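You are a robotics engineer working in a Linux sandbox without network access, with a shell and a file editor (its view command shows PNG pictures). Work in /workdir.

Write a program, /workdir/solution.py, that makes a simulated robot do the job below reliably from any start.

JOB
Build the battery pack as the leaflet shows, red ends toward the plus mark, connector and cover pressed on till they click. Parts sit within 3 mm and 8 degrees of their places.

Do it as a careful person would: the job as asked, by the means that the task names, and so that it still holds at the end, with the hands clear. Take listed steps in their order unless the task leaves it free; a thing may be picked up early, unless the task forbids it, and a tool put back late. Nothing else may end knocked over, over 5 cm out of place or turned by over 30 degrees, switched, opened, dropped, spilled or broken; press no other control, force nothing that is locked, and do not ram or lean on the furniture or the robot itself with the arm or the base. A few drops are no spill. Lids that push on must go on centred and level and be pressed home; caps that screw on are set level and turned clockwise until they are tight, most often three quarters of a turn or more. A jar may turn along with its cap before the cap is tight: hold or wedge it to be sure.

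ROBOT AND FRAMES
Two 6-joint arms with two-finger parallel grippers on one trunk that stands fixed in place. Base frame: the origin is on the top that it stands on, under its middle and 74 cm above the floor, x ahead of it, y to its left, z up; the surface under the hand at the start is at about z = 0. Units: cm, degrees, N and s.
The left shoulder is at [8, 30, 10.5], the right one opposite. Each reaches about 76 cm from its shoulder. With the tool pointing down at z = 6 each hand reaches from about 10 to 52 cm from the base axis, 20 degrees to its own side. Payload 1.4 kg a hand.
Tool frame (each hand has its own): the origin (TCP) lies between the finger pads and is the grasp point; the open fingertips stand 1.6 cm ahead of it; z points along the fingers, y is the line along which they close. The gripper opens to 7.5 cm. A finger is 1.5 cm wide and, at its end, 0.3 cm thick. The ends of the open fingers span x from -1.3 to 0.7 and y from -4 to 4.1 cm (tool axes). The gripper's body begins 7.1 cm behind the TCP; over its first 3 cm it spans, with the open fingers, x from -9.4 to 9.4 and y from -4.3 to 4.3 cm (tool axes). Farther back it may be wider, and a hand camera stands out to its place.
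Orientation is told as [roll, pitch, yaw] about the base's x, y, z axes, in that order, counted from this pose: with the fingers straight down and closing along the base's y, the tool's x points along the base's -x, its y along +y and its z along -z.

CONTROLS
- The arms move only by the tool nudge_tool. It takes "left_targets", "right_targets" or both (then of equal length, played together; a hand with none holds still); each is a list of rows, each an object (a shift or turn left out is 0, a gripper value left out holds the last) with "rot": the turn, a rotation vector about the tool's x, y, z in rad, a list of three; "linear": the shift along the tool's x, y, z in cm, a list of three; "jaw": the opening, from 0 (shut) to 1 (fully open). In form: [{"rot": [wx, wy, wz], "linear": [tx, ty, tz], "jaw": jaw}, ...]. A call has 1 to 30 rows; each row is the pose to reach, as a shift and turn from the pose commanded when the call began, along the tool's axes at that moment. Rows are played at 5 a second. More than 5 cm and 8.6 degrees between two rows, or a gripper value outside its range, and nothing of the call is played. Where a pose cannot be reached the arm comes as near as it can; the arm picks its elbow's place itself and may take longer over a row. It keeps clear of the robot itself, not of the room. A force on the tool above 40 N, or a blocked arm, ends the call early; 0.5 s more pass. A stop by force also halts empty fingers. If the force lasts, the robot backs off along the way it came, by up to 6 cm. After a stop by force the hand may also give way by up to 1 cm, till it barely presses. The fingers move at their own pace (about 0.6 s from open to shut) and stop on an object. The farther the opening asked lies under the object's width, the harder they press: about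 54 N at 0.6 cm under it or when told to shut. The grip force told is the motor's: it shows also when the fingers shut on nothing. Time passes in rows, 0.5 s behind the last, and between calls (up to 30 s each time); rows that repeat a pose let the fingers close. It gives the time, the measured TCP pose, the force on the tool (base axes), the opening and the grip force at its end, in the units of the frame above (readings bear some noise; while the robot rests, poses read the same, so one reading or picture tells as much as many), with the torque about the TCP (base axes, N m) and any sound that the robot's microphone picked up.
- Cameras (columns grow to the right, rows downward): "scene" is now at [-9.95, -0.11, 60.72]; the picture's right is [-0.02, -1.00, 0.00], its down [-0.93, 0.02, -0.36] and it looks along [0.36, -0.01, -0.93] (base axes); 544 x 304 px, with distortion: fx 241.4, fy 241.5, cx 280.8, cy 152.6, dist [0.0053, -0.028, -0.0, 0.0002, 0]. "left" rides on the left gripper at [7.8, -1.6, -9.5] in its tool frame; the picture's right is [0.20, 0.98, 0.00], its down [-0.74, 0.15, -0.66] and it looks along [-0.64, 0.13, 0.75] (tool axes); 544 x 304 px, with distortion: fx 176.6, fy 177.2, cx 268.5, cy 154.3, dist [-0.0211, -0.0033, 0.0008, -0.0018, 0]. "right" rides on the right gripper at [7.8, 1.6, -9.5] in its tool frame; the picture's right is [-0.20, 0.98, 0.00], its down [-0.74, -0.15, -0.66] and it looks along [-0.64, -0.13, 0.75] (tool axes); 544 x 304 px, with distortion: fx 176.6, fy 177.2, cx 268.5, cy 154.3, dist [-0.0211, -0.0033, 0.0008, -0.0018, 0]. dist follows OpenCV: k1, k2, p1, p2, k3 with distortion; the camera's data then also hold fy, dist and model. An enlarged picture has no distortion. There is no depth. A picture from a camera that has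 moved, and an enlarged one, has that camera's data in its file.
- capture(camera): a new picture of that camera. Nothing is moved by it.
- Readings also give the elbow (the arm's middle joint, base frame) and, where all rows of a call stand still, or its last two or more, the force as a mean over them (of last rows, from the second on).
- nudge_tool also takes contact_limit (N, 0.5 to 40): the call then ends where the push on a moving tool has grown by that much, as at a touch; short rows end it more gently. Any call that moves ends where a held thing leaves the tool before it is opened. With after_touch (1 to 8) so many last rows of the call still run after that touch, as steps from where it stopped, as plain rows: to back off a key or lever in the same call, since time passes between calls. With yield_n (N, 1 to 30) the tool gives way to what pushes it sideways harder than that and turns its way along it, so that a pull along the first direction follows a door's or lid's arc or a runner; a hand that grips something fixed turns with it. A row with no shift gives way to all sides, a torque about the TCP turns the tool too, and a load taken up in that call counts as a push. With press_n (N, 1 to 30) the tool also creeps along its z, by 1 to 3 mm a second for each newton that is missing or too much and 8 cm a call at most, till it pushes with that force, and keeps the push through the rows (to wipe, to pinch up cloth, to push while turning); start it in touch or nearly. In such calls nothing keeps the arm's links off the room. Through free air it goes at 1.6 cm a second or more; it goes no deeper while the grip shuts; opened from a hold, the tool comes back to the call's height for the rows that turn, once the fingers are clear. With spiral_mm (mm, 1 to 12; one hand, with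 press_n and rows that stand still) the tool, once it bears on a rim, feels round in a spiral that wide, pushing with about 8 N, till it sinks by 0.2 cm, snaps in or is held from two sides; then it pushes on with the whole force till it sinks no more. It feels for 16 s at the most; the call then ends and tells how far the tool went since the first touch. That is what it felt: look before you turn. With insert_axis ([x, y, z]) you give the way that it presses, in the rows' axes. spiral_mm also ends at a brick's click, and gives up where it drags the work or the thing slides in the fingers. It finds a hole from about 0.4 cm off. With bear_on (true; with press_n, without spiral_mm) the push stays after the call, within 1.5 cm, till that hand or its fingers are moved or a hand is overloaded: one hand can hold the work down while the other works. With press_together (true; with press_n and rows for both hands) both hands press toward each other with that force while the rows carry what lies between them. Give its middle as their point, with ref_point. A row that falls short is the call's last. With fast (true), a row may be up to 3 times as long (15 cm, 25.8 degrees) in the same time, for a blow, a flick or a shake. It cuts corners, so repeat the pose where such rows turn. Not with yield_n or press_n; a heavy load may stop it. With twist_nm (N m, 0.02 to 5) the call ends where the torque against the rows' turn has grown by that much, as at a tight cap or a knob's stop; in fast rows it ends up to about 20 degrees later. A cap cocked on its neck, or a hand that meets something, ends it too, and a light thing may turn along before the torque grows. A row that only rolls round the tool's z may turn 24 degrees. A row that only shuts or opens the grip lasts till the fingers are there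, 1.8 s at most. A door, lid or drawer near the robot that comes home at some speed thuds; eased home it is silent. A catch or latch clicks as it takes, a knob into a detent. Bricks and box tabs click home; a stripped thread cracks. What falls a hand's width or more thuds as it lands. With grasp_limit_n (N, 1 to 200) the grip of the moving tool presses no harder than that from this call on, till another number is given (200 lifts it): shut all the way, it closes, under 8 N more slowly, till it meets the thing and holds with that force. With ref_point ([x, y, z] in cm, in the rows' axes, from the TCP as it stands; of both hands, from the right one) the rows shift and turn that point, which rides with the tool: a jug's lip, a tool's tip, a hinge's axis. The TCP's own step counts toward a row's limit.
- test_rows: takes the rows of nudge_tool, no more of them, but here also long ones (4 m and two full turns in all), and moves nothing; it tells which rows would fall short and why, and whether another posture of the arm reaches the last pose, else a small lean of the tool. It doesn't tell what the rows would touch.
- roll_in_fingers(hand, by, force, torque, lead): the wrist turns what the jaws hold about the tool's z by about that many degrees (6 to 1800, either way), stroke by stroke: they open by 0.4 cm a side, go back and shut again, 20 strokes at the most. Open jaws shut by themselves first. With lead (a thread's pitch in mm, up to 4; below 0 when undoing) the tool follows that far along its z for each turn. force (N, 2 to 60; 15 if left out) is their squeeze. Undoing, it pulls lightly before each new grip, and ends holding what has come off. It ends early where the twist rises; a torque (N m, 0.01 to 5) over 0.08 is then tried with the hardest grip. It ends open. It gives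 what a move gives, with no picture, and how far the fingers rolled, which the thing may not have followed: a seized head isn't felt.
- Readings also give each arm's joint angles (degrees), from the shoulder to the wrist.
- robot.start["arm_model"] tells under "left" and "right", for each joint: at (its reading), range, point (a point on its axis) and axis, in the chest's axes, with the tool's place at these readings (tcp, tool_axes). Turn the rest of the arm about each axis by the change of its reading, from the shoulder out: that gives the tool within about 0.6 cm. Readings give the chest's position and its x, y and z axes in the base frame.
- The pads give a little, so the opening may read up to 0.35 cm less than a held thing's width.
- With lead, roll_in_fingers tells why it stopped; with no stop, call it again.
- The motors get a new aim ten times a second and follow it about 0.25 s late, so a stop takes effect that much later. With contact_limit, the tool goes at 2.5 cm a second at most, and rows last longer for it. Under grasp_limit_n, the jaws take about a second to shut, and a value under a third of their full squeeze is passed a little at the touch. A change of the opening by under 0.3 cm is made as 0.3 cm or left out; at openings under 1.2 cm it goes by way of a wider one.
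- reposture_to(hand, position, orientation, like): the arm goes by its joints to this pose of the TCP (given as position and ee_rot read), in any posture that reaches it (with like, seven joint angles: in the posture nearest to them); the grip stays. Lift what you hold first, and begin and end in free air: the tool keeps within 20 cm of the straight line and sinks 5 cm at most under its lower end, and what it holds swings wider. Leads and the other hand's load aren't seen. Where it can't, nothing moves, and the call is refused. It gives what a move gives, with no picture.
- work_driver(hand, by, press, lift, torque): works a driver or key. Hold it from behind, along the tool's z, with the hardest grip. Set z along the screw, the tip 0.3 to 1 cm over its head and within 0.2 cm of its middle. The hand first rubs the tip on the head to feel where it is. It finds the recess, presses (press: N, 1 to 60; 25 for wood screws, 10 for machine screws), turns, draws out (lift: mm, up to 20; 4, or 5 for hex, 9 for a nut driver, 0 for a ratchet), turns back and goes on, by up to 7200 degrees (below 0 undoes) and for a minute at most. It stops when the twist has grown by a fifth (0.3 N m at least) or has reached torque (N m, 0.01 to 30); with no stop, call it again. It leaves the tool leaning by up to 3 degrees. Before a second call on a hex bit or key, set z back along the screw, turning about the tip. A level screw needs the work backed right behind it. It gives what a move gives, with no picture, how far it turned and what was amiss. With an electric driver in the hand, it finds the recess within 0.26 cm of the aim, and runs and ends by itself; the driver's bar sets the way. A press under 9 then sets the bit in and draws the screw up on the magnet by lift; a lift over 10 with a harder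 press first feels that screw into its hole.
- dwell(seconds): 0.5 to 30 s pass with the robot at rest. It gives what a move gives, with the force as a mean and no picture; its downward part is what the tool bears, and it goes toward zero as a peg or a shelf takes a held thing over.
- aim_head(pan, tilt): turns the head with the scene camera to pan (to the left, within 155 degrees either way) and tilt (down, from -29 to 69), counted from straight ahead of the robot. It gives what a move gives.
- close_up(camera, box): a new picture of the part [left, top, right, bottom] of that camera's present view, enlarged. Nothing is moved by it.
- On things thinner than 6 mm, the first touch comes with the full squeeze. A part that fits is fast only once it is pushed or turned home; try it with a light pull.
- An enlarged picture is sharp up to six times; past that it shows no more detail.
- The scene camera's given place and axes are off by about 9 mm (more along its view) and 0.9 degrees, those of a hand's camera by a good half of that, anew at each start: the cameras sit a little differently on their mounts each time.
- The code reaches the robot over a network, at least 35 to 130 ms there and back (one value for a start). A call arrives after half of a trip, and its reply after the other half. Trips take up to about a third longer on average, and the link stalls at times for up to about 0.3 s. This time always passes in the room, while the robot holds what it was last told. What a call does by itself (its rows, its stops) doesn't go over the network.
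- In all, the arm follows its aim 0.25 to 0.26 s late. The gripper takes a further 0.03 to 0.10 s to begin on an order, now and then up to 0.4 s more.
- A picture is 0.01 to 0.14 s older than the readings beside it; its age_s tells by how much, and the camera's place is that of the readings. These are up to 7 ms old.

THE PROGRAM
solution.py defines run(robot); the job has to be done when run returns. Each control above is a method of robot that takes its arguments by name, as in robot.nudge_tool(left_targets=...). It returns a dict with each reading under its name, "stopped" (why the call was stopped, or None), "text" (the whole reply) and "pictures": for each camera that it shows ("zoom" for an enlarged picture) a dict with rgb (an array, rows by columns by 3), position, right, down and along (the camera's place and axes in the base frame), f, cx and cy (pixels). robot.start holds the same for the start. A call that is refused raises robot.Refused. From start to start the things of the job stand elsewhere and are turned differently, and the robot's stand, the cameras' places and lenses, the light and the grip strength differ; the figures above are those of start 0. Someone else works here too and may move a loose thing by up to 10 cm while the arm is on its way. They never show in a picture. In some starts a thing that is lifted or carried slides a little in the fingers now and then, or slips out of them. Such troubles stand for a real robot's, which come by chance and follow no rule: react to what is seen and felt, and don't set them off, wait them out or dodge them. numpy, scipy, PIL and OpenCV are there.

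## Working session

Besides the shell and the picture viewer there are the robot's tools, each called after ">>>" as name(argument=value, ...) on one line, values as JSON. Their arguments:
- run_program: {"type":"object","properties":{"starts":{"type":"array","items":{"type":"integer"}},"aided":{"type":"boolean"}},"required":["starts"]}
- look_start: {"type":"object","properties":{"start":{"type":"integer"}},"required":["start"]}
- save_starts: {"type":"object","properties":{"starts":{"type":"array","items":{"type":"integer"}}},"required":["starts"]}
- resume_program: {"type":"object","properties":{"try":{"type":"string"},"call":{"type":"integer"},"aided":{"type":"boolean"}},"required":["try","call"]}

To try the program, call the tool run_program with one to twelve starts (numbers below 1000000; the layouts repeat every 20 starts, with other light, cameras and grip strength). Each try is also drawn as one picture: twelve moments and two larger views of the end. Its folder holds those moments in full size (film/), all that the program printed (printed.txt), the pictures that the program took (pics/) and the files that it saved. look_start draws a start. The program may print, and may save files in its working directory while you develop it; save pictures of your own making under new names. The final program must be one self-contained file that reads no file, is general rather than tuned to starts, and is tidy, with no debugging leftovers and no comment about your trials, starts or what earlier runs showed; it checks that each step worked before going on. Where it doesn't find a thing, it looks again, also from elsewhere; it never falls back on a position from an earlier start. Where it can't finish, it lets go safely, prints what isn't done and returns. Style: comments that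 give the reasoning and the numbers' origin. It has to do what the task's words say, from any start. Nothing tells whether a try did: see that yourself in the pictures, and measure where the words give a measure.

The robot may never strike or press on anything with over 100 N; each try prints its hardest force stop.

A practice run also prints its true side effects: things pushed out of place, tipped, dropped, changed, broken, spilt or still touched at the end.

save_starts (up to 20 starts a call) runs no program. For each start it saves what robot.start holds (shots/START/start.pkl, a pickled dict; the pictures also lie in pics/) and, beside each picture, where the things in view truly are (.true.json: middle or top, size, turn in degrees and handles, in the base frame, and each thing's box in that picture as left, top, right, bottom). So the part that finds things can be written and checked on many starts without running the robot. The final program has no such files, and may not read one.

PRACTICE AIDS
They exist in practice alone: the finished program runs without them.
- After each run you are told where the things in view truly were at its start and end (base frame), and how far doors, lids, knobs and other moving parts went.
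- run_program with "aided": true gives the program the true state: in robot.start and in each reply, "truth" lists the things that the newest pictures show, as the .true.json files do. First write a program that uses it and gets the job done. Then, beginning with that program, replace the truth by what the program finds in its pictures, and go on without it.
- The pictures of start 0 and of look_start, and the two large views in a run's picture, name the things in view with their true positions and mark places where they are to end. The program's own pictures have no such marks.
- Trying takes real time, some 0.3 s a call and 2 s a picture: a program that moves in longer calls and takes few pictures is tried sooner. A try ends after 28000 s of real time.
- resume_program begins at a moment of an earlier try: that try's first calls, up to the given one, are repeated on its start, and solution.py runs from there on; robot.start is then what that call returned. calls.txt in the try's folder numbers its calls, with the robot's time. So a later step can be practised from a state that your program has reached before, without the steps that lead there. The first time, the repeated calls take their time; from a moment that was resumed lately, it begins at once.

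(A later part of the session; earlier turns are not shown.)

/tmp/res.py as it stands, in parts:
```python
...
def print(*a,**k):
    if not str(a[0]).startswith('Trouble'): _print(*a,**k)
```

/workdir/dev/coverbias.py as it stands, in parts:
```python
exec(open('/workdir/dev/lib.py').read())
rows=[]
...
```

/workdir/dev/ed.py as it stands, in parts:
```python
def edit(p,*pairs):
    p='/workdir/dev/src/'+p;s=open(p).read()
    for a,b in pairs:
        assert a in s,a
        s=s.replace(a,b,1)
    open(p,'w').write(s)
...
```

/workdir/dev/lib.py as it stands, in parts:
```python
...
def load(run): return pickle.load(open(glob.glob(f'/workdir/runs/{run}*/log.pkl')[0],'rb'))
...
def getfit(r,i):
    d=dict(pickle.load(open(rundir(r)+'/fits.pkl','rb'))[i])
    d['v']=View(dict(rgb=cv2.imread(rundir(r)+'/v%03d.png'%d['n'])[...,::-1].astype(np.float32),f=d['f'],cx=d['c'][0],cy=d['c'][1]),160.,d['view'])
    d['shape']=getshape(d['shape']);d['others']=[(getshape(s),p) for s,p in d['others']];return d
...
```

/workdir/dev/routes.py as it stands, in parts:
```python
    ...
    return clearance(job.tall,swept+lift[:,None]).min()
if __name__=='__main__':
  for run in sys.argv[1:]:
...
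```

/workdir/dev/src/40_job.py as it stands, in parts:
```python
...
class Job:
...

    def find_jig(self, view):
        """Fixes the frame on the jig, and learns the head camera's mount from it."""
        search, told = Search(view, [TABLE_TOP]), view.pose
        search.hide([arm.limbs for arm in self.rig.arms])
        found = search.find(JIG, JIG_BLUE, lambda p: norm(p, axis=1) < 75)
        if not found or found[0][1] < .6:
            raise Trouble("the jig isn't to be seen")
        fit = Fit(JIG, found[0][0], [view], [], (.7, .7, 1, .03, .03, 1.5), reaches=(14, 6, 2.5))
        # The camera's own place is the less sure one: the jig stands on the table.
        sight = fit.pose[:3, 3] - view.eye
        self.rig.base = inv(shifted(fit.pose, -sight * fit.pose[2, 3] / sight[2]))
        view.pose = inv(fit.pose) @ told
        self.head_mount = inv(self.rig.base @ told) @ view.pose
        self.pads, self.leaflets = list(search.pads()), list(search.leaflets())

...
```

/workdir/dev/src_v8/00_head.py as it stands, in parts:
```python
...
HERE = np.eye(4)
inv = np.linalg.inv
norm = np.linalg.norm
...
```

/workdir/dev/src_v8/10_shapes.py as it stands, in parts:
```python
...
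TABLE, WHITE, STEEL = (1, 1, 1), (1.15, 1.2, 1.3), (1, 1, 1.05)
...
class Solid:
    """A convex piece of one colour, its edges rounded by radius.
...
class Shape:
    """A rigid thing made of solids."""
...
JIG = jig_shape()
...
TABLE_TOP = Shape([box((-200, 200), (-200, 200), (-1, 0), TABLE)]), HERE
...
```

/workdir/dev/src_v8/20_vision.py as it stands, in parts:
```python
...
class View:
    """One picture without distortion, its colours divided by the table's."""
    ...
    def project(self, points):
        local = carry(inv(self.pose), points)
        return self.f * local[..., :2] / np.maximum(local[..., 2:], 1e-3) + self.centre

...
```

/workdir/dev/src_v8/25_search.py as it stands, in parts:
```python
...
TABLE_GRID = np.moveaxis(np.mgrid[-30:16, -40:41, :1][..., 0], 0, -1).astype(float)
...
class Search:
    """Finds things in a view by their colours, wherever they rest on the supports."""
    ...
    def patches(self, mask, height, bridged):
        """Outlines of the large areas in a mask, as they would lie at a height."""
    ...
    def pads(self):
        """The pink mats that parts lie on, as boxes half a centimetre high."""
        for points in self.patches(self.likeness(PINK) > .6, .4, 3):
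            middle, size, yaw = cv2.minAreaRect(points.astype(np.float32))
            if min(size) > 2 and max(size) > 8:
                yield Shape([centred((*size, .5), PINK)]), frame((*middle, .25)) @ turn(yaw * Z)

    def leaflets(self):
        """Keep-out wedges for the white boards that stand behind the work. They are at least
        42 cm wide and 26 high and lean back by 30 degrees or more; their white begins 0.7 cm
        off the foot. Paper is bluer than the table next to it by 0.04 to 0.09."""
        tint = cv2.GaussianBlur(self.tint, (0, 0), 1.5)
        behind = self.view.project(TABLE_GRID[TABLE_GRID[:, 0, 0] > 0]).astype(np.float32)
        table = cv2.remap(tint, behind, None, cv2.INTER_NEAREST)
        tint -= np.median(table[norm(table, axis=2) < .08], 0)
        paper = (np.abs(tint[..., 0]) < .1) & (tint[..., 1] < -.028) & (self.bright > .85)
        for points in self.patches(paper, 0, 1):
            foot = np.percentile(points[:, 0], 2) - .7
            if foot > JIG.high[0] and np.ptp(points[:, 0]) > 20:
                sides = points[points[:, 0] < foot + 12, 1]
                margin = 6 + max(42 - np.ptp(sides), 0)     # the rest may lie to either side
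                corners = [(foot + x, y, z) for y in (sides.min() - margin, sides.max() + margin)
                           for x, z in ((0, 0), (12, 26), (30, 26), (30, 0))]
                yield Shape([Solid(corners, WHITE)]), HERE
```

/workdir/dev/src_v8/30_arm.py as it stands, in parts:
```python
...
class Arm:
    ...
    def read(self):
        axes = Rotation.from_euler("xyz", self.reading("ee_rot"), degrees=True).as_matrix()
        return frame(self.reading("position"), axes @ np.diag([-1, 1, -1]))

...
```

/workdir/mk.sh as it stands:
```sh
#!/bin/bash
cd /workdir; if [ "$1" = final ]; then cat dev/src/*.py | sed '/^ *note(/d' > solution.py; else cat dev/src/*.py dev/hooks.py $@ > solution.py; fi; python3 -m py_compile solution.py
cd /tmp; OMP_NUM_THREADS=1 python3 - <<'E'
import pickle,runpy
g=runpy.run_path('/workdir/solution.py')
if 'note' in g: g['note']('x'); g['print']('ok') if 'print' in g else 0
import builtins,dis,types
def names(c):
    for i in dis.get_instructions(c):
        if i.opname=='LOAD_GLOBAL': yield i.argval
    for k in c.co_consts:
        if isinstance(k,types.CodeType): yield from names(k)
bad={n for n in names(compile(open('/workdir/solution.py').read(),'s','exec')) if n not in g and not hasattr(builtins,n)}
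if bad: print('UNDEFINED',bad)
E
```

View /tmp/o.png

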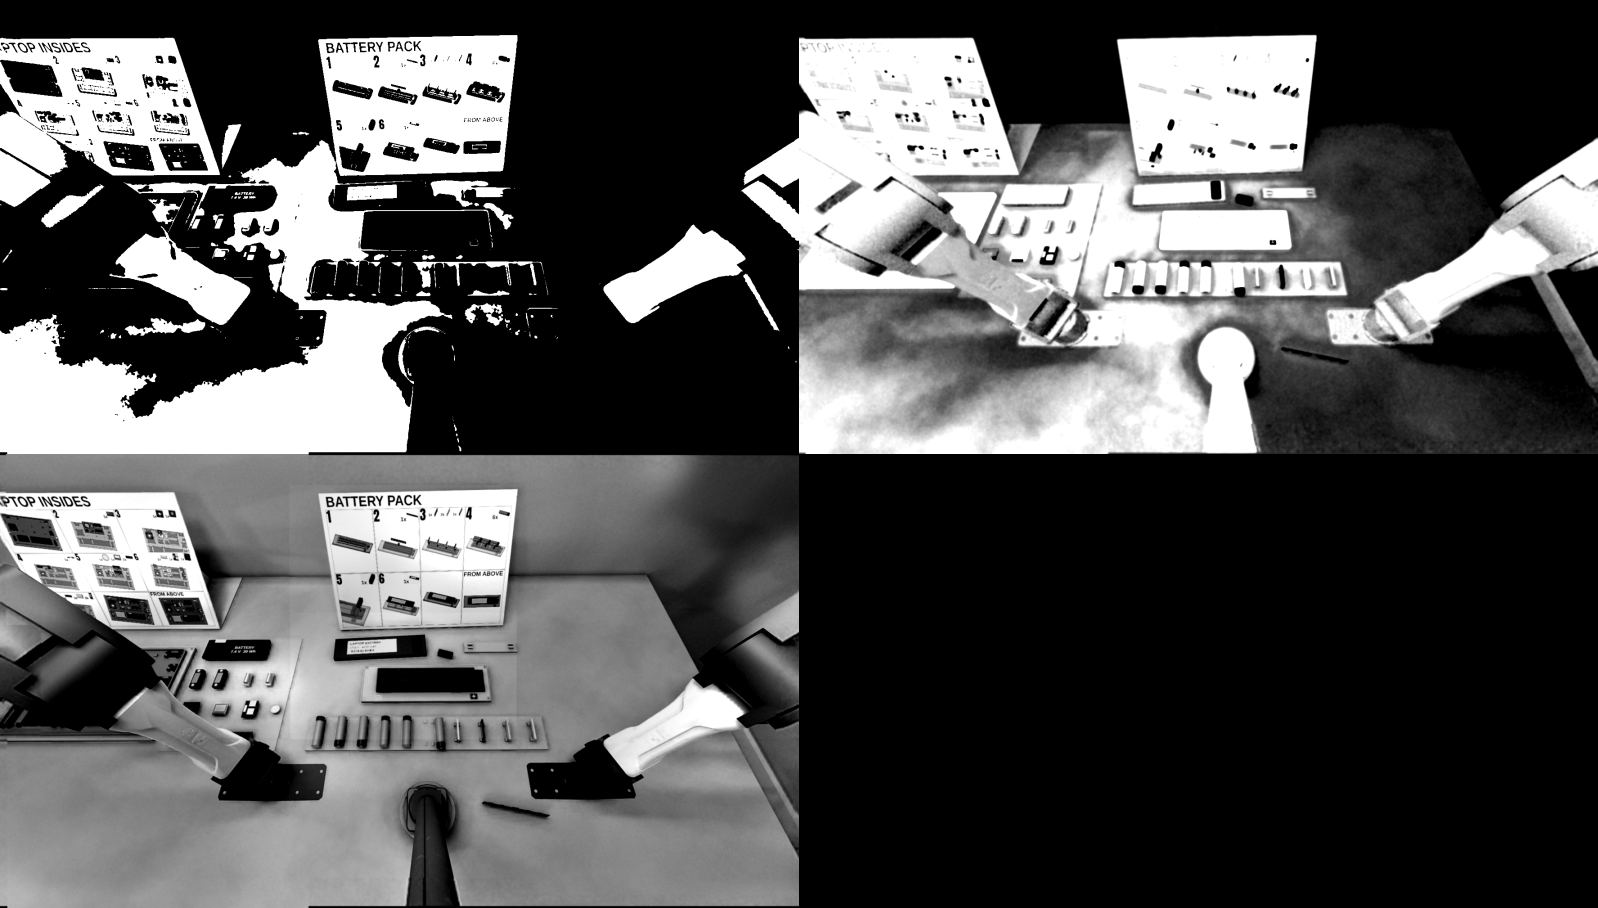

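```bash
cd /workdir && ls -d runs/0[3-6]*/ | wc -l && python3 - <<'E'
import pickle
c=pickle.load(open('/workdir/runs/062_start7060/calls.pkl','rb'))
for n,k,r in c[:20]:
    if r.get('truth'):
        print([(t['name'],t.get('centre'),t.get('size')) for t in r['truth'] if 'leaf' in t['name'].lower() or 'stand' in t['name'].lower()], [t['name'] for t in r['truth']]);break
E
grep -h "survey base" runs/0[5-6]*/notes.txt | sed 's/.*survey base \[[^]]*\] //' | awk '{print $1,$2}' | sort | uniq -c; sed -n 330,520p dev/src/40_job.py
```

```text
265
[] ['battery cell', 'battery cell', 'battery cell', 'battery cell', 'battery cell', 'battery cell', 'blue contact plate', 'white contact plate', 'white contact plate', 'red contact plate', 'protection board', 'battery connector', 'battery cover', 'lid hinge', 'lid hinge', 'flat battery']
     20 3 1
    432 3 2
        """Finds a loose part's pose anew in a view of the hand's camera: by its colours, and
        by its edges alone, as a face in the arm's shadow loses its colour. True if it lies
        about where it was thought to; otherwise its grasp has to be planned again."""
        kind, before, others = part.kind, part.pose, [arm.fingers, *self.others(part)]
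        search = Search(view, [TABLE_TOP, *self.pads])
        search.hide([arm.fingers])
        found = self.identify(search, kind, lambda p: kind.shape.clearance(before, p) < 2, others)
        fits = [fit for _, fit in found if not self.taken(kind, fit.pose, but=part)]
        fit = surest([*fits[:1], self.fit_along(kind, before, view, others, 2.5)])
        note("   sighted", [round(float(f.quality), 2) for f in (*fits[:1], fit)], between(before, fit.pose))
        if fit.quality > .35:
            part.pose = max(fit.pose @ kind.turns, key=lambda p: p[:3, 0] @ before[:3, 0])
            return norm(between(before, part.pose) / (2.5, 2.5, 2.5, 15, 15, 15)) < 1
        count = len(self.known(kind))
        self.loose.remove(part)
        self.phantoms.append(part)
        self.look_round(arm)
        if len(self.known(kind)) < count:
            raise Trouble(f"the {kind.name} isn't where it was")
        return False

    def sight_load(self, arm, view, first=False):
        """Finds how the held part sits in the fingers. One view tells too little of its depth
        and pitch; those are kept as they were when it was taken. Between the pads it can only
        slide along, so a later look moves it across only if that fits much better."""
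        kind, pose = arm.load.kind, arm.hand @ arm.grip
        closing, up = arm.hand[:3, 1], pose[:3, 2]
        pivot = frame(carry(arm.hand, (TIP - .3) * Z), np.c_[np.cross(closing, up), closing, up])
        free, slid = (Fit(kind.shape, pose, [view], [arm.fingers, *self.others()], spread, pivot)
                      for spread in ((.15, .04, .003, .03, .03, .3), (.2, .002, .003, .02, .02, .02)))
        fit = free if first or free.quality > slid.quality + .2 else slid
        note("   load q%.2f" % fit.quality, fit.step[:6], "FREE" * (fit is free and not first))
        if fit.quality < .1:
            raise Trouble(f"the {kind.name} isn't to be made out in the fingers")
        arm.grip = inv(arm.hand) @ fit.pose

    def still_there(self, arm, part):
        """A last look from right over a part: someone else may have moved it meanwhile."""
        view = self.look_at_tips(arm, part.kind)
        fit = self.fit_loose(part.kind, part.pose, view, [arm.fingers, *self.others(part)])
        note("   last %s q%.2f n%d" % (part.kind.name, fit.quality, fit.count), between(part.pose, fit.pose))
        return fit.quality > .25

    def look_at_tips(self, arm, kind=CELL):
        """One picture of the fingertips, a part's near half and what lies round them."""
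        half = min(kind.shape.size[0] / 2, 5.5)
        return arm.look(carry(arm.hand, np.array([(half + 1, 0, 2), (-1, 0, 2)])), 2.)

    # -- planning

    def efforts(self, arm, kind, grasps, poses, obstacles, wider=AMPLE):
        """What each grasp costs at each pose; without end where it can't be had."""
        hands = (poses[:, None] @ grasps).reshape(-1, 4, 4)
        above = (kind.raised(poses)[:, None] @ grasps).reshape(-1, 4, 4)
        readings, joints, room = arm.solve(np.vstack([hands, above]))
        room = room.reshape(2, -1).min(0)
        cost = np.where(room > 3, np.maximum(10 - room, 0) / 4, np.inf)
        # With the elbow bent by over 135 degrees the gripper comes close to its own arm;
        # by under 38, a small step of the hand is a large one of the joints.
        elbow = joints[:, 2].reshape(2, -1)
        cost += (np.maximum(elbow[0] - 135, 0) + np.maximum(38 - elbow.min(0), 0)) / 2
        for failed, hand in self.failures:
            if failed is arm:
                cost += 5 * np.exp(-np.sum((between(hands, hand) / (3, 3, 3, 25, 25, 25)) ** 2, 1))
        able = np.flatnonzero(np.isfinite(cost))
        opened = [hand_points(kind.opening(grasp, wider)) for grasp in grasps]
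        fingers, body = (np.array(points)[able % len(grasps)] for points in zip(*opened))
        for at, points, keep, group in (
                (hands, fingers, .4, [*obstacles, *self.leaflets]),
                (hands, body, 1.5, [*obstacles, *self.leaflets, TABLE_TOP]),
                (readings, np.hstack([fingers, body]), 1., [(ROBOT, HERE)])):
            clear = clearance(group, carry(at[able], points), keep + 1.5)
            cost[able] += np.where(clear > keep - 1, 12 * np.maximum(keep - clear, 0), np.inf)
        # The robot halts its hand up to 2 cm short of its own body, so more room there is better.
        cost[able] += 2 * np.maximum(2.5 - clear, 0)
        return cost.reshape(len(poses), -1)

    def clear_places(self, part):
        """Poses in which a part could stand on the bare table, the nearest to the jig first."""
        shape = part.kind.shape
        # The fingers want 2 cm round it; the table counts as clear along its middle line.
        line = np.linspace(-.5, .5, 7)[:, None] * shape.size[0] * X
        spots = TABLE_GRID[::2, ::6][self.clearings[::2, ::6] > 2 + shape.size[1] / 2]
        turns = turn(np.arange(0, 360, 45)[:, None] * Z)
        poses = (frame(spots - shape.low[2] * Z)[:, None] @ turns).reshape(-1, 4, 4)
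        lines = carry(poses, line)
        cells = np.round(lines - TABLE_GRID[0, 0])[..., :2].astype(int)
        cells = np.clip(cells, 0, np.subtract(self.clearings.shape, 1))
        room = self.clearings[cells[..., 0], cells[..., 1]].min(1)
        poses = poses[np.minimum(room, clearance(self.others(part), lines, 5)) > 2 + shape.size[1] / 2]
        return poses[np.argsort(norm(poses[:, :2, 3], axis=1), kind="stable")][:240]

    def plan(self, seats):
        """The arm, the part, the grasp, the seat and the pose to go on with. Parts of a kind
        are shared out among their seats so that as many as can go straight in. Where none
        can, the seat is None and the pose a place on the table from which the part can."""
        kind = seats[0].kind
        seats = [seat for seat in seats if seat.kind is kind]
        parts = self.known(kind)

        def costs(poses, obstacles):        # by pose, arm and grasp
            return np.stack([self.efforts(arm, kind, kind.grasps, np.array(poses), obstacles)
                             for arm in self.rig.arms], 1)

        taking = np.vstack([costs([part.pose], self.others(part)) for part in parts]) + kind.costs
        taking += [[.3 * (arm is not self.busy)] for arm in self.rig.arms]
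        seating = np.array([costs(seat.pose @ kind.turns, []) for seat in seats])
        seating[..., kind.endwise] = np.inf
        direct = taking[:, None, None] + seating
        least = np.minimum(direct.min((2, 3, 4)), 1e3)
        p, s = min(zip(*linear_sum_assignment(least)), key=lambda pair: least[pair])
        if least[p, s] > 10 and len(places := self.clear_places(parts[p])):
            resting = costs(places, self.others(parts[p]))
            onward = (resting + kind.costs + seating[s].min(0)).min((1, 2), keepdims=True)
            detour = taking[p] + resting + onward
            if detour.min() + 6 < least[p, s]:
                place, a, g = np.unravel_index(detour.argmin(), detour.shape)
                return self.rig.arms[a], parts[p], kind.grasps[g], None, places[place]
        if least[p, s] == 1e3:
            raise Trouble(f"no grasp brings the {kind.name} to its seat")
        t, a, g = np.unravel_index(direct[p, s].argmin(), direct[p, s].shape)
        return self.rig.arms[a], parts[p], kind.grasps[g], seats[s], seats[s].pose @ kind.turns[t]

    # -- moving

    @staticmethod
    def routes(start, end):
        """Ways between joint angles, the plainest first: straight or drawn in, and with the
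        wrist turned on the way, afterwards or beforehand."""
        shorter = max(start, end, key=lambda joints: joints[2])[1:5]
        for wrist, (share, via) in itertools.product(
                ((start[5], end[5]), start[5], end[5]),
                ((0, shorter), (.5, DRAWN_IN[0]), (1, DRAWN_IN[0]), (1, DRAWN_IN[1]), (1, shorter))):
            stops = np.array([start, start, end, end])
            stops[1:3, 1:5] += share * (via - stops[1:3, 1:5])
            stops[1:3, 5] = wrist
            yield np.vstack([np.linspace(a, b, int(norm(b - a) / 5) + 2)[1:]
                             for a, b in zip(stops, stops[1:]) if norm(b - a) > 0] + [end])

    def leeway(self, hands, readings, points, robot=ROBOT):
        """The room that a hand's points have from what stands tall. The way to the robot's
        own body is told better by the readings than through the jig's frame."""
        return np.min([clearance([(robot, HERE)], carry(readings, points)),
                       *[clearance([leaflet], carry(hands, points)) for leaflet in self.leaflets]], 0)

    def swing(self, arm, end, gap=None):
        """Takes the arm to joint angles, by the way that keeps best off what stands tall."""
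        bodies = [(np.vstack(hand_points(max(arm.gap, gap or 0))), ROBOT)]
        if arm.load:
            edges = np.vstack(np.linspace(*np.split(arm.load.kind.shape.box, 2), 9))
            bodies.append((carry(arm.grip, edges), POSTS))
        least = np.inf
        for joints in self.routes(arm.joints, end):
            hands, readings = arm.hands_at(joints), arm.linkage.forward(joints)[0]
            lowest = np.min([carry(hands, points)[..., 2].min(1) for points, _ in bodies], 0)
            lift = np.maximum(min(SAFE, lowest[-1]) - lowest, 0)[:, None] * Z
            hands, readings = shifted(hands, lift), shifted(readings, lift)
            clear = [self.leeway(hands, readings, *body) for body in bodies]
            # 2.5 cm of room are enough; one close pass counts for more than many fair ones.
            risk = np.sum(np.maximum(2.5 - np.array(clear), 0) ** 4)
            if risk < .7 * least - .1:
                least, poses = risk, readings
            if least < .1:
                break
        if not arm.play(list(poses), gap):
            raise Trouble("the arm was stopped on its way")

    def travel(self, arm, hand, gap=None):
        self.park(but=arm)
        _, (end,), (room,) = arm.solve(hand[None])
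        if room < 0:
            raise Trouble("a pose is out of reach")
        self.swing(arm, end, gap)

    def park(self, but=None):
        """One arm works at a time, while the other is parked."""
        for arm in self.rig.arms:
            if arm is not but and norm(arm.joints - PARKED) > 10:
                self.swing(arm, PARKED)
        self.busy = but

    def rise(self, arm, height=SAFE):
        """Lifts the hand and its load to the height for travelling."""
        points = carry(arm.hand @ arm.grip, arm.load.kind.shape.box) if arm.load else arm.tips
        arm.shift(max(height + .2 - points[:, 2].min(), 0) * Z, longest=(1.2, 8))
        note("   rise lag", round(norm(between(arm.read, arm.commanded)[:3]), 2)) if norm(between(arm.read, arm.commanded)[:3]) > .7 else 0
        # A free hand comes to rest within a centimetre of its command.
        if arm.load and norm(between(arm.read, arm.commanded)[:3]) > 1.6:
            arm.relax()
            part = arm.unload()
            arm.set_gap(arm.gap + 1)
```

```bash
cd /workdir && cat > /tmp/l2.py <<'E'
exec(open('/workdir/dev/lib.py').read())
import sys
def sview(run):
    d=pickle.load(open(run+'/fits.pkl','rb'))[0]
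    if d['shape']!='jig' or d['by']!='find_jig': return
    v=View(dict(rgb=cv2.imread(run+'/v%03d.png'%d['n'])[...,::-1].astype(np.float32),f=d['f'],cx=d['c'][0],cy=d['c'][1]),160.,inv(d['pose'])@d['view'])
    return v
def cands(s):
    tint = cv2.GaussianBlur(s.tint, (0, 0), 1.5)
    behind = s.view.project(TABLE_GRID[TABLE_GRID[:, 0, 0] > 0]).astype(np.float32)
    table = cv2.remap(tint, behind, None, cv2.INTER_NEAREST)
    tint -= np.median(table[norm(table, axis=2) < .08], 0)
    out={}
    for th,br in [(t,.85) for t in (.014,.021,.028,.036,.045,.055,.07)]+[(0,1.0),(0,1.08),(0,1.15),(.014,1.),(.028,1.)]:
        paper = (np.abs(tint[..., 0]) < .1) & (tint[..., 1] < -th) & (s.bright > br)
        out[th,br]=[]
        for points in s.patches(paper, 0, 1):
            foot = np.percentile(points[:, 0], 2) - .7
            if foot > JIG.high[0] and np.ptp(points[:, 0]) > 20:
                sides = points[points[:, 0] < foot + 12, 1]
                out[th,br].append((foot,sides.min(),sides.max(),points[:,0].max()))
    return out
if __name__=='__main__':
    R={};k=int(sys.argv[1])
    for run in sorted(glob.glob('/workdir/runs/0[3-6]*_start*'))[k::2]:
        try: v=sview(run)
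        except Exception as e: continue
        if v is None: continue
        R[os.path.basename(run)]=cands(Search(v,[TABLE_TOP]))
    pickle.dump(R,open('/tmp/l2_%d.pkl'%k,'wb'));print(len(R))
E
export OMP_NUM_THREADS=1; (python3 /tmp/l2.py 0 & python3 /tmp/l2.py 1; wait); ls runs | wc -l; df -h /workdir | tail -1
```

```text
127
126
327
/dev/vda        252G   24G   58G  30% /
```

```bash
cd /workdir && cat > /tmp/l3.py <<'E'
import pickle,numpy as np,collections
R={**pickle.load(open('/tmp/l2_0.pkl','rb')),**pickle.load(open('/tmp/l2_1.pkl','rb'))}
keys=list(next(iter(R.values())))
lay=collections.defaultdict(list)
for r,c in R.items(): lay[int(r.split('start')[1])%20].append((r,c))
ref={}
for L in sorted(lay):
    two=[sorted(c[.028,.85],key=lambda x:x[1]) for r,c in lay[L] if len(c[.028,.85])==2]
    ref[L]=np.median(two,0);print(L,len(lay[L]),ref[L].round(0).tolist())
for k in keys:
    miss=[0,0];bad=[0,0];extra=0;ex=[]
    for L in lay:
        for r,c in lay[L]:
            used=0
            for j,g in enumerate(ref[L]):
                m=[x for x in c[k] if min(x[2],g[2])-max(x[1],g[1])>5]
                used+=len(m)
                if not m: miss[j]+=1
                elif abs(min(x[0] for x in m)-g[0])>1.5: bad[j]+=1;ex.append((r,round(min(x[0] for x in m)-g[0],1)))
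            extra+=len(c[k])-used
    print(k,'miss',miss,'bad',bad,'extra',extra,ex[:3])
E
python3 /tmp/l3.py
```

```text
0 45 [[16.0, -22.0, 25.0, 81.0], [16.0, 54.0, 98.0, 81.0]]
1 10 [[17.0, -17.0, 30.0, 88.0], [16.0, 54.0, 107.0, 87.0]]
2 11 [[16.0, -23.0, 24.0, 73.0], [16.0, 54.0, 103.0, 73.0]]
3 12 [[16.0, -30.0, 17.0, 88.0], [16.0, 54.0, 106.0, 86.0]]
4 11 [[16.0, -27.0, 20.0, 87.0], [16.0, 54.0, 106.0, 87.0]]
5 9 [[15.0, -30.0, 17.0, 70.0], [16.0, 54.0, 100.0, 70.0]]
6 14 [[16.0, -24.0, 22.0, 77.0], [16.0, 54.0, 105.0, 77.0]]
7 12 [[16.0, -25.0, 22.0, 78.0], [16.0, 53.0, 106.0, 79.0]]
8 14 [[17.0, -25.0, 22.0, 75.0], [16.0, 53.0, 105.0, 76.0]]
9 10 [[17.0, -32.0, 15.0, 85.0], [16.0, 54.0, 106.0, 85.0]]
10 11 [[15.0, -27.0, 20.0, 79.0], [16.0, 54.0, 105.0, 78.0]]
11 9 [[16.0, -23.0, 24.0, 72.0], [16.0, 54.0, 99.0, 72.0]]
12 11 [[15.0, -22.0, 25.0, 79.0], [16.0, 54.0, 105.0, 81.0]]
13 11 [[16.0, -19.0, 28.0, 87.0], [16.0, 53.0, 106.0, 87.0]]
14 9 [[16.0, -27.0, 21.0, 84.0], [16.0, 54.0, 105.0, 84.0]]
15 9 [[16.0, -23.0, 24.0, 80.0], [16.0, 54.0, 107.0, 80.0]]
16 10 [[16.0, -25.0, 22.0, 79.0], [16.0, 54.0, 108.0, 78.0]]
17 7 [[16.0, -23.0, 24.0, 78.0], [16.0, 54.0, 106.0, 78.0]]
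18 7 [[16.0, -15.0, 32.0, 75.0], [16.0, 54.0, 100.0, 75.0]]
19 21 [[16.0, -30.0, 17.0, 83.0], [16.0, 54.0, 106.0, 82.0]]
(0.014, 0.85) miss [1, 0] bad [6, 7] extra 32 [('053_start4012', np.float64(-6.5)), ('049_start92', np.float64(-6.4)), ('059_start6029', np.float64(-1.5))]
(0.021, 0.85) miss [1, 0] bad [0, 7] extra 32 [('047_start71', np.float64(-2.5)), ('048_start80', np.float64(-6.3)), ('060_start6180', np.float64(-6.6))]
(0.028, 0.85) miss [1, 0] bad [0, 7] extra 31 [('047_start71', np.float64(-2.5)), ('048_start80', np.float64(-6.3)), ('060_start6180', np.float64(-6.6))]
(0.036, 0.85) miss [1, 0] bad [0, 7] extra 31 [('047_start71', np.float64(-2.5)), ('048_start80', np.float64(-6.3)), ('060_start6180', np.float64(-6.6))]
(0.045, 0.85) miss [1, 0] bad [1, 7] extra 31 [('059_start6039', np.float64(1.5)), ('047_start71', np.float64(-2.4)), ('048_start80', np.float64(-6.3))]
(0.055, 0.85) miss [0, 0] bad [21, 10] extra 29 [('049_start92', np.float64(3.0)), ('049_start92', np.float64(2.4)), ('037_start39', np.float64(4.2))]
(0.07, 0.85) miss [69, 8] bad [171, 162] extra 43 [('030_start13', np.float64(2.4)), ('037_start33', np.float64(2.4)), ('049_start93', np.float64(34.5))]
(0, 1.0) miss [170, 1] bad [54, 135] extra 6 [('037_start33', np.float64(-5.8)), ('056_start5013', np.float64(-5.5)), ('043_start73', np.float64(-5.7))]
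(0, 1.08) miss [1, 0] bad [20, 0] extra 9 [('043_start73', np.float64(-7.2)), ('030_start15', np.float64(-2.4)), ('032_start15', np.float64(-7.6))]
(0, 1.15) miss [12, 0] bad [60, 10] extra 25 [('037_start33', np.float64(1.6)), ('056_start5013', np.float64(1.7)), ('041_start53', np.float64(2.5))]
(0.014, 1.0) miss [1, 0] bad [0, 0] extra 6 []
(0.028, 1.0) miss [1, 0] bad [0, 0] extra 6 []
```

```bash
cd /workdir && cat >> /tmp/l3.py <<'E'
print({k:np.round(v).tolist() for k,v in R['062_start7060'].items()})
for k in [(.028,.85),(.028,1.),(0,1.08),(.055,.85)]:
    ex=[];ms=[]
    for L in lay:
        for r,c in lay[L]:
            ex+=[np.round(x).tolist() for x in c[k] if not any(min(x[2],g[2])-max(x[1],g[1])>5 for g in ref[L])]
            if not any(min(x[2],ref[L][0][2])-max(x[1],ref[L][0][1])>5 for x in c[k]): ms.append(r)
    print(k,ms,ex[:7])
E
python3 /tmp/l3.py | tail -5
```

```text
{(0.014, 0.85): [[7.0, 53.0, 111.0, 80.0]], (0.021, 0.85): [[7.0, 53.0, 111.0, 80.0]], (0.028, 0.85): [[7.0, 53.0, 111.0, 80.0]], (0.036, 0.85): [[7.0, 53.0, 111.0, 80.0]], (0.045, 0.85): [[7.0, 53.0, 111.0, 80.0]], (0.055, 0.85): [[7.0, 53.0, 111.0, 80.0], [16.0, -22.0, 25.0, 80.0]], (0.07, 0.85): [[7.0, 53.0, 111.0, 80.0], [16.0, -22.0, 25.0, 80.0]], (0, 1.0): [], (0, 1.08): [[16.0, 53.0, 99.0, 80.0]], (0, 1.15): [[16.0, 53.0, 99.0, 80.0], [16.0, -22.0, 25.0, 81.0]], (0.014, 1.0): [[16.0, 53.0, 117.0, 80.0]], (0.028, 1.0): [[16.0, 53.0, 117.0, 80.0]]}
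(0.028, 0.85) ['062_start7060'] [[13.0, 107.0, 123.0, 34.0], [11.0, 107.0, 123.0, 32.0], [16.0, 107.0, 127.0, 41.0], [9.0, -98.0, -80.0, 30.0], [15.0, 107.0, 124.0, 38.0], [15.0, 111.0, 125.0, 36.0], [10.0, 115.0, 130.0, 42.0]]
(0.028, 1.0) ['062_start7060'] [[4.0, -111.0, -96.0, 26.0], [5.0, -106.0, -89.0, 27.0], [9.0, -105.0, -90.0, 30.0], [8.0, -97.0, -84.0, 32.0], [13.0, -104.0, -90.0, 34.0], [9.0, 96.0, 116.0, 30.0]]
(0, 1.08) ['062_start7060'] [[17.0, 20.0, 25.0, 52.0], [21.0, 23.0, 27.0, 87.0], [20.0, 22.0, 26.0, 84.0], [18.0, 22.0, 25.0, 53.0], [58.0, 111.0, 127.0, 81.0], [19.0, 22.0, 26.0, 51.0], [19.0, 22.0, 26.0, 49.0]]
(0.055, 0.85) [] [[13.0, 107.0, 123.0, 34.0], [11.0, 107.0, 123.0, 32.0], [16.0, 107.0, 127.0, 41.0], [15.0, 107.0, 124.0, 38.0], [15.0, 111.0, 125.0, 36.0], [10.0, 115.0, 130.0, 34.0], [12.0, 115.0, 127.0, 37.0]]
```

```bash
cd /workdir && cp -r dev/src dev/src_v9 && python3 - <<'E'
exec(open('/workdir/dev/ed.py').read())
edit('25_search.py',('''        paper = (np.abs(tint[..., 0]) < .1) & (tint[..., 1] < -.028) & (self.bright > .85)
        for points in self.patches(paper, 0, 1):
            foot = np.percentile(points[:, 0], 2) - .7
            if foot > JIG.high[0] and np.ptp(points[:, 0]) > 20:
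                sides = points[points[:, 0] < foot + 12, 1]
                margin = 6 + max(42 - np.ptp(sides), 0)     # the rest may lie to either side
                corners = [(foot + x, y, z) for y in (sides.min() - margin, sides.max() + margin)
                           for x, z in ((0, 0), (12, 26), (30, 26), (30, 0))]
                yield Shape([Solid(corners, WHITE)]), HERE
''','''        wedges = []
        # Under a blue lamp the table can pass for paper, too; so more is asked, step by step.
        for blue, bright in ((.028, .97), (.04, 1.05), (.055, 1.1), (.07, 1.15)):
            paper = (np.abs(tint[..., 0]) < .1) & (tint[..., 1] < -blue) & (self.bright > bright)
            for points in self.patches(paper, 0, 1):
                foot = np.percentile(points[:, 0], 2) - .7
                sides = points[points[:, 0] < foot + 12, 1]
                if foot > JIG.high[0] and np.ptp(points[:, 0]) > 20 and not any(
                        wedge.low[1] < sides.mean() < wedge.high[1] for wedge, _ in wedges):
                    margin = 6 + max(42 - np.ptp(sides), 0)     # the rest may lie to either side
                    corners = [(foot + x, y, z) for y in (sides.min() - margin, sides.max() + margin)
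                               for x, z in ((0, 0), (12, 26), (30, 26), (30, 0))]
                    wedges.append((Shape([Solid(corners, WHITE)]), HERE))
        return wedges
'''))
edit('40_job.py',("list(search.pads()), list(search.leaflets())","list(search.pads()), search.leaflets()"))
E
cat > /tmp/l4.py <<'E'
src=open('/tmp/l2.py').read().split("if __name__")[0];exec(src)
R={};k=int(sys.argv[1])
for run in sorted(glob.glob('/workdir/runs/0[3-6]*_start*'))[k::2]:
    try: v=sview(run)
    except Exception as e: continue
    if v is None: continue
    R[os.path.basename(run)]=[(w.low[0],w.low[1],w.high[1]) for w,_ in Search(v,[TABLE_TOP]).leaflets()]
pickle.dump(R,open('/tmp/l4_%d.pkl'%k,'wb'))
E
export OMP_NUM_THREADS=1; (python3 /tmp/l4.py 0 & python3 /tmp/l4.py 1; wait); cat > /tmp/l5.py <<'E'
import io,contextlib
with contextlib.redirect_stdout(io.StringIO()): exec(open('/tmp/l3.py').read())
Q={**pickle.load(open('/tmp/l4_0.pkl','rb')),**pickle.load(open('/tmp/l4_1.pkl','rb'))}
E=[]
for r,ws in Q.items():
    g=ref[int(r.split('start')[1])%20][0]
    m=[w for w in ws if w[1]<g[1]+3 and w[2]>g[2]-3]
    near=[w for w in ws if w not in m and w[1]<40 and w[2]>-50]
    if not m or near or abs(m[0][0]-g[0])>1.2: print(r,np.round(ws).tolist(),g.round())
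    else: E.append((m[0][0]-g[0],m[0][1]-g[1],m[0][2]-g[2]))
print(len(E),np.min(E,0),np.max(E,0),collections.Counter(map(len,Q.values())),np.round(Q['062_start7060']))
E
python3 /tmp/l5.py
```

```text
050_start1014 [[8.0, -131.0, -49.0], [16.0, -32.0, 27.0], [16.0, 48.0, 113.0]] [ 16. -27.  21.  84.]
252 [-0.52839104 -6.82085818  5.36422548] [ 0.73974756 -5.11269772  6.98460551] Counter({2: 242, 3: 11}) [[  9.  47. 118.]
 [ 16. -28.  31.]]
```

```bash
cd /workdir && ./mk.sh && sed -n 520,706p dev/src/40_job.py
```

```text
            arm.set_gap(arm.gap + 1)
            raise Trouble(f"the {part.kind.name} is held back by something", part)

    def step_aside(self, arm, kind, hand):
        """Thin parts are looked at between the open fingers from 4 cm beside the hand's pose,
        where their faces show."""
        aside = frame(np.sign(arm.mount[1, 3]) * 4 * (kind is not COVER) * Y)
        stands = hand @ np.array([aside, inv(aside), HERE])
        readings, _, room = arm.solve(stands)
        good = (room > 1) & (self.leeway(stands, readings, np.vstack(hand_points(WIDE))) > 2.2)
        self.travel(arm, stands[np.argmax(good | (0, 0, 1))], WIDE)

    def feel(self, arm, level):
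        """Sets the fingertips on what lies under them, with about 3 N; tells how far over
        a level that is, or without end if the arm was stopped on the way."""
        # Near its own body the robot cuts a move short. If it lets the hand go on by 0.4 cm
        # after that, it was the ground that held the hand back.
        landed = (arm.shift((level - .7 - arm.tips[:, 2].min()) * Z, longest=(.4, 8))
                  or arm.shift(-.4 * Z))
        arm.relax()
        return arm.tips[:, 2].min() - level if landed else np.inf

    def sound(self, arm, part):
        """How much higher than thought the ground beside a part is, if it is free to touch.
        The hand is never 0.9 cm off, so then it has met something else."""
        ground = part.pose[2, 3] + part.kind.shape.low[2]
        landed = arm.tips + (ground + .35 - arm.tips[:, 2].min()) * Z
        if clearance(self.others(part), landed) < .25:
            return 0
        over = self.feel(arm, ground)
        note("   sound", round(over, 2))
        return over if over < .9 else 0

    def pick(self, arm, part, grasp):
        """Takes a part up, unless it turns out to lie elsewhere."""
        kind = part.kind
        self.step_aside(arm, kind, kind.raised(part.pose) @ grasp)
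        view = arm.look(around(kind.shape, part.pose, 1), 2 if kind.shape.size[0] > 10 else 2.6)
        if not self.sight_part(arm, part, view):
            return
        over = kind.shape.high[2] - carry(grasp, TIP * Z)[2] + .5
        self.travel(arm, kind.raised(part.pose) @ grasp, kind.opening(grasp))
        arm.trim(shifted(part.pose @ grasp, over * Z), .1)
        if not self.still_there(arm, part):
            return self.rise(arm)
        if kind is not COVER:
            sight = part.pose[:3, 3] - view.eye
            part.pose = shifted(part.pose, sight / sight[2] * self.sound(arm, part))
        arm.trim(part.pose @ grasp, .07)
        self.take_hold(arm, part)
        self.loose.remove(part)
        part.home = part.pose
        self.sight_load(arm, self.look_at_tips(arm, kind), first=True)
        self.rise(arm)

    def take_hold(self, arm, part):
        kind = part.kind
        arm.set_gap(0)
        # The pads square the part up and centre it.
        grip = inv(arm.hand) @ part.pose
        square = Rotation.align_vectors([Y], [grip[:3, :3] @ np.round(grip[1, :3])])[0].as_matrix()
        grip = frame(grip[:3, 3] * (1, 0, 1), square @ grip[:3, :3])
        # Shut on a part, the fingers press with about 54 N.
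        if not arm.grips(kind.span(inv(grip))) or arm.reading("grasp_force") < 20:
            arm.set_gap(kind.opening(inv(grip)))
            raise Trouble(f"the fingers didn't close on the {kind.name}", part)
        arm.load, arm.grip = part, grip

    def line_up(self, arm, pose):
        """Brings the held part just over a pose. The readings are good for a short way only,
        so it is looked at till the last correction is a small one."""
        kind = arm.load.kind
        goal = kind.raised(pose, kind.entry + .45)
        for _ in range(4):
            view = self.look_at_tips(arm, kind)
            self.sight_jig(arm, view)
            self.sight_load(arm, view)
            miss = carry(arm.hand @ arm.grip, kind.shape.box) - carry(goal, kind.shape.box)
            note("   miss", np.abs(miss).max(0))
            near = np.abs(miss).max() < .5
            arm.trim(goal @ inv(arm.grip), .04 if near else .15)
            if near:
                return

    def work_in(self, arm, pose):
        """Lowers the held part into its seat.

        The soft arm gives about 5 N for each centimetre that the command lies beyond what it
        touches. A part that bears on a wall jams when it is dragged, so it is lifted and
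        set on again a little aside.
        """
        kind = arm.load.kind
        self.travel(arm, kind.raised(pose) @ inv(arm.grip))
        depth = min(kind.entry - carry(pose, kind.shape.box)[:, 2].min(), 1.8)
        away = -unit(np.cross(np.cross(Z, arm.hand[:3, 0]), Z))
        # Glare lengthens the part's near end, so it seems 0.06 cm nearer the camera than it
        # is. A plate's far wall has no lead-in, so plates keep 0.05 toward the near one.
        aim = shifted(pose, -.06 * away * (kind is not COVER) - .05 * X * (kind in PLATES.values()))
        wall, limit = 0, kind.proud
        for tap, (along, across) in enumerate(TAPS):
            self.line_up(arm, shifted(aim, along * away + across * np.cross(Z, away)))
            down = (arm.hand @ arm.grip)[2, 3] - pose[2, 3] + max(.9 - depth, 0)
            arm.shift(-down * Z, longest=(.25, 8))
            if kind is not CELL:
                arm.play(shifted(arm.commanded, WIGGLE))
            arm.relax()
            held = arm.hand @ arm.grip
            miss = between(pose, held)
            note("left", miss, along, across)
            if norm(miss[:2]) < .6 and miss[2] < limit:
                return
            # A wall's top is felt 0.1 cm too high. If it seems higher still, the part hangs
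            # lower than thought, and so lies farther along the camera's line of sight.
            ray, lower = held[:3, 3] - (arm.hand @ arm.mount)[:3, 3], miss[2] - depth - .1
            if tap == 0 and lower > .12:
                arm.grip = inv(arm.hand) @ shifted(held, -ray / ray[2] * min(lower, .5))
            height = between(pose, arm.hand @ arm.grip)[2]
            if height > kind.proud:
                # Heights may all be felt too high or too low. A wall's top, once felt, shows
                # that: the seat lies well under it.
                wall = max(wall, height)
                limit = np.clip(wall - depth + kind.catch + .1, kind.proud, kind.proud + .2)
                limit = min(limit, wall - .2)
            arm.shift(max(depth + .6 - height, .5) * Z)
        raise Trouble(f"the {kind.name} doesn't go into its seat")

    def looks_seated(self, arm, part, hand):
        self.rise(arm)
        self.step_aside(arm, part.kind, shifted(hand, 3 * Z))
        view = arm.look(around(part.kind.shape, part.pose, 0), 2.)
        self.sight_jig(arm, view)
        fit = Fit(part.kind.shape, part.pose, [view], [arm.fingers, *self.others(part)],
                  (.05, .003, .3, .03, 2, .03), part.pose, (16, 6, 3))
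        note("seated", part.kind.name, between(part.pose, fit.pose).round(2), round(fit.quality, 2))
        # With one end on a wall a part slopes by 4 degrees or more.
        return -.4 < fit.step[2] < .2 + part.kind.catch and abs(fit.step[4]) < 3 and fit.quality > .15

    def handiest(self, part):
        """An arm, and its hand's pose with the fingertips on the middle of a part's top. The
        arm at work and its present posture are the best known."""
        kind = part.kind
        touches = shifted(kind.grasps, kind.shape.high * Z - carry(kind.grasps, TIP_MIDDLE[None])[:, 0])
        cost = np.array([self.efforts(arm, kind, touches, part.pose[None], [])[0] + kind.costs
                         + 5 * (arm is not self.busy)
                         + norm(between(arm.hand, part.pose @ touches)[:, 3:], axis=1) / 30
                         for arm in self.rig.arms])
        a, t = np.unravel_index(cost.argmin(), cost.shape)
        return self.rig.arms[a], part.pose @ touches[t]

    def poise(self, part, gap):
        """Brings fingertips over the middle of a part's top."""
        arm, hand = self.handiest(part)
        self.travel(arm, part.kind.raised(part.pose) @ inv(part.pose) @ hand, gap)
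        self.sight_jig(arm, self.look_at_tips(arm, part.kind))
        arm.trim(shifted(hand, 1.2 * Z), .07)
        return arm, hand

    def feels_seated(self, part):
        """With one end on a wall, a part's middle stands 0.45 cm too high."""
        arm, _ = self.poise(part, 0)
        over = self.feel(arm, carry(part.pose, part.kind.shape.high * Z)[2])
        note("   felt", round(over, 2))
        self.rise(arm)
        return abs(over - part.kind.catch) < .3

    def press_home(self, part):
        """Presses on the part's middle; true once its catch is heard. Through a grip the
        bending wrist would prise it up again, and on a single point it would tip; so the
        fingertips stand on it, a little apart."""
        arm, hand = self.poise(part, .4 * part.kind.width)
        for _ in range(16):
            # Catches take at 24 N at the most; the robot stops itself at 40 N.
            if self.rig.latched or arm.reading("wrist_force")[2] > 30:
                break
            drift = np.clip(between(hand, arm.hand)[:3], -.2, .2) * (1, 1, 0)
            arm.shift(-.7 * Z - drift, longest=(.25, 8))
            note("   press", between(hand, arm.hand), arm.reading("wrist_force"))
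        arm.relax()
        self.rise(arm)
        return self.rig.latched

    def place(self, arm, seat, pose, grasp):
        part = arm.load
        self.rig.latched = False
        self.work_in(arm, pose)
        arm.set_gap(part.kind.release)
        part.pose, arm.load = pose, None
```

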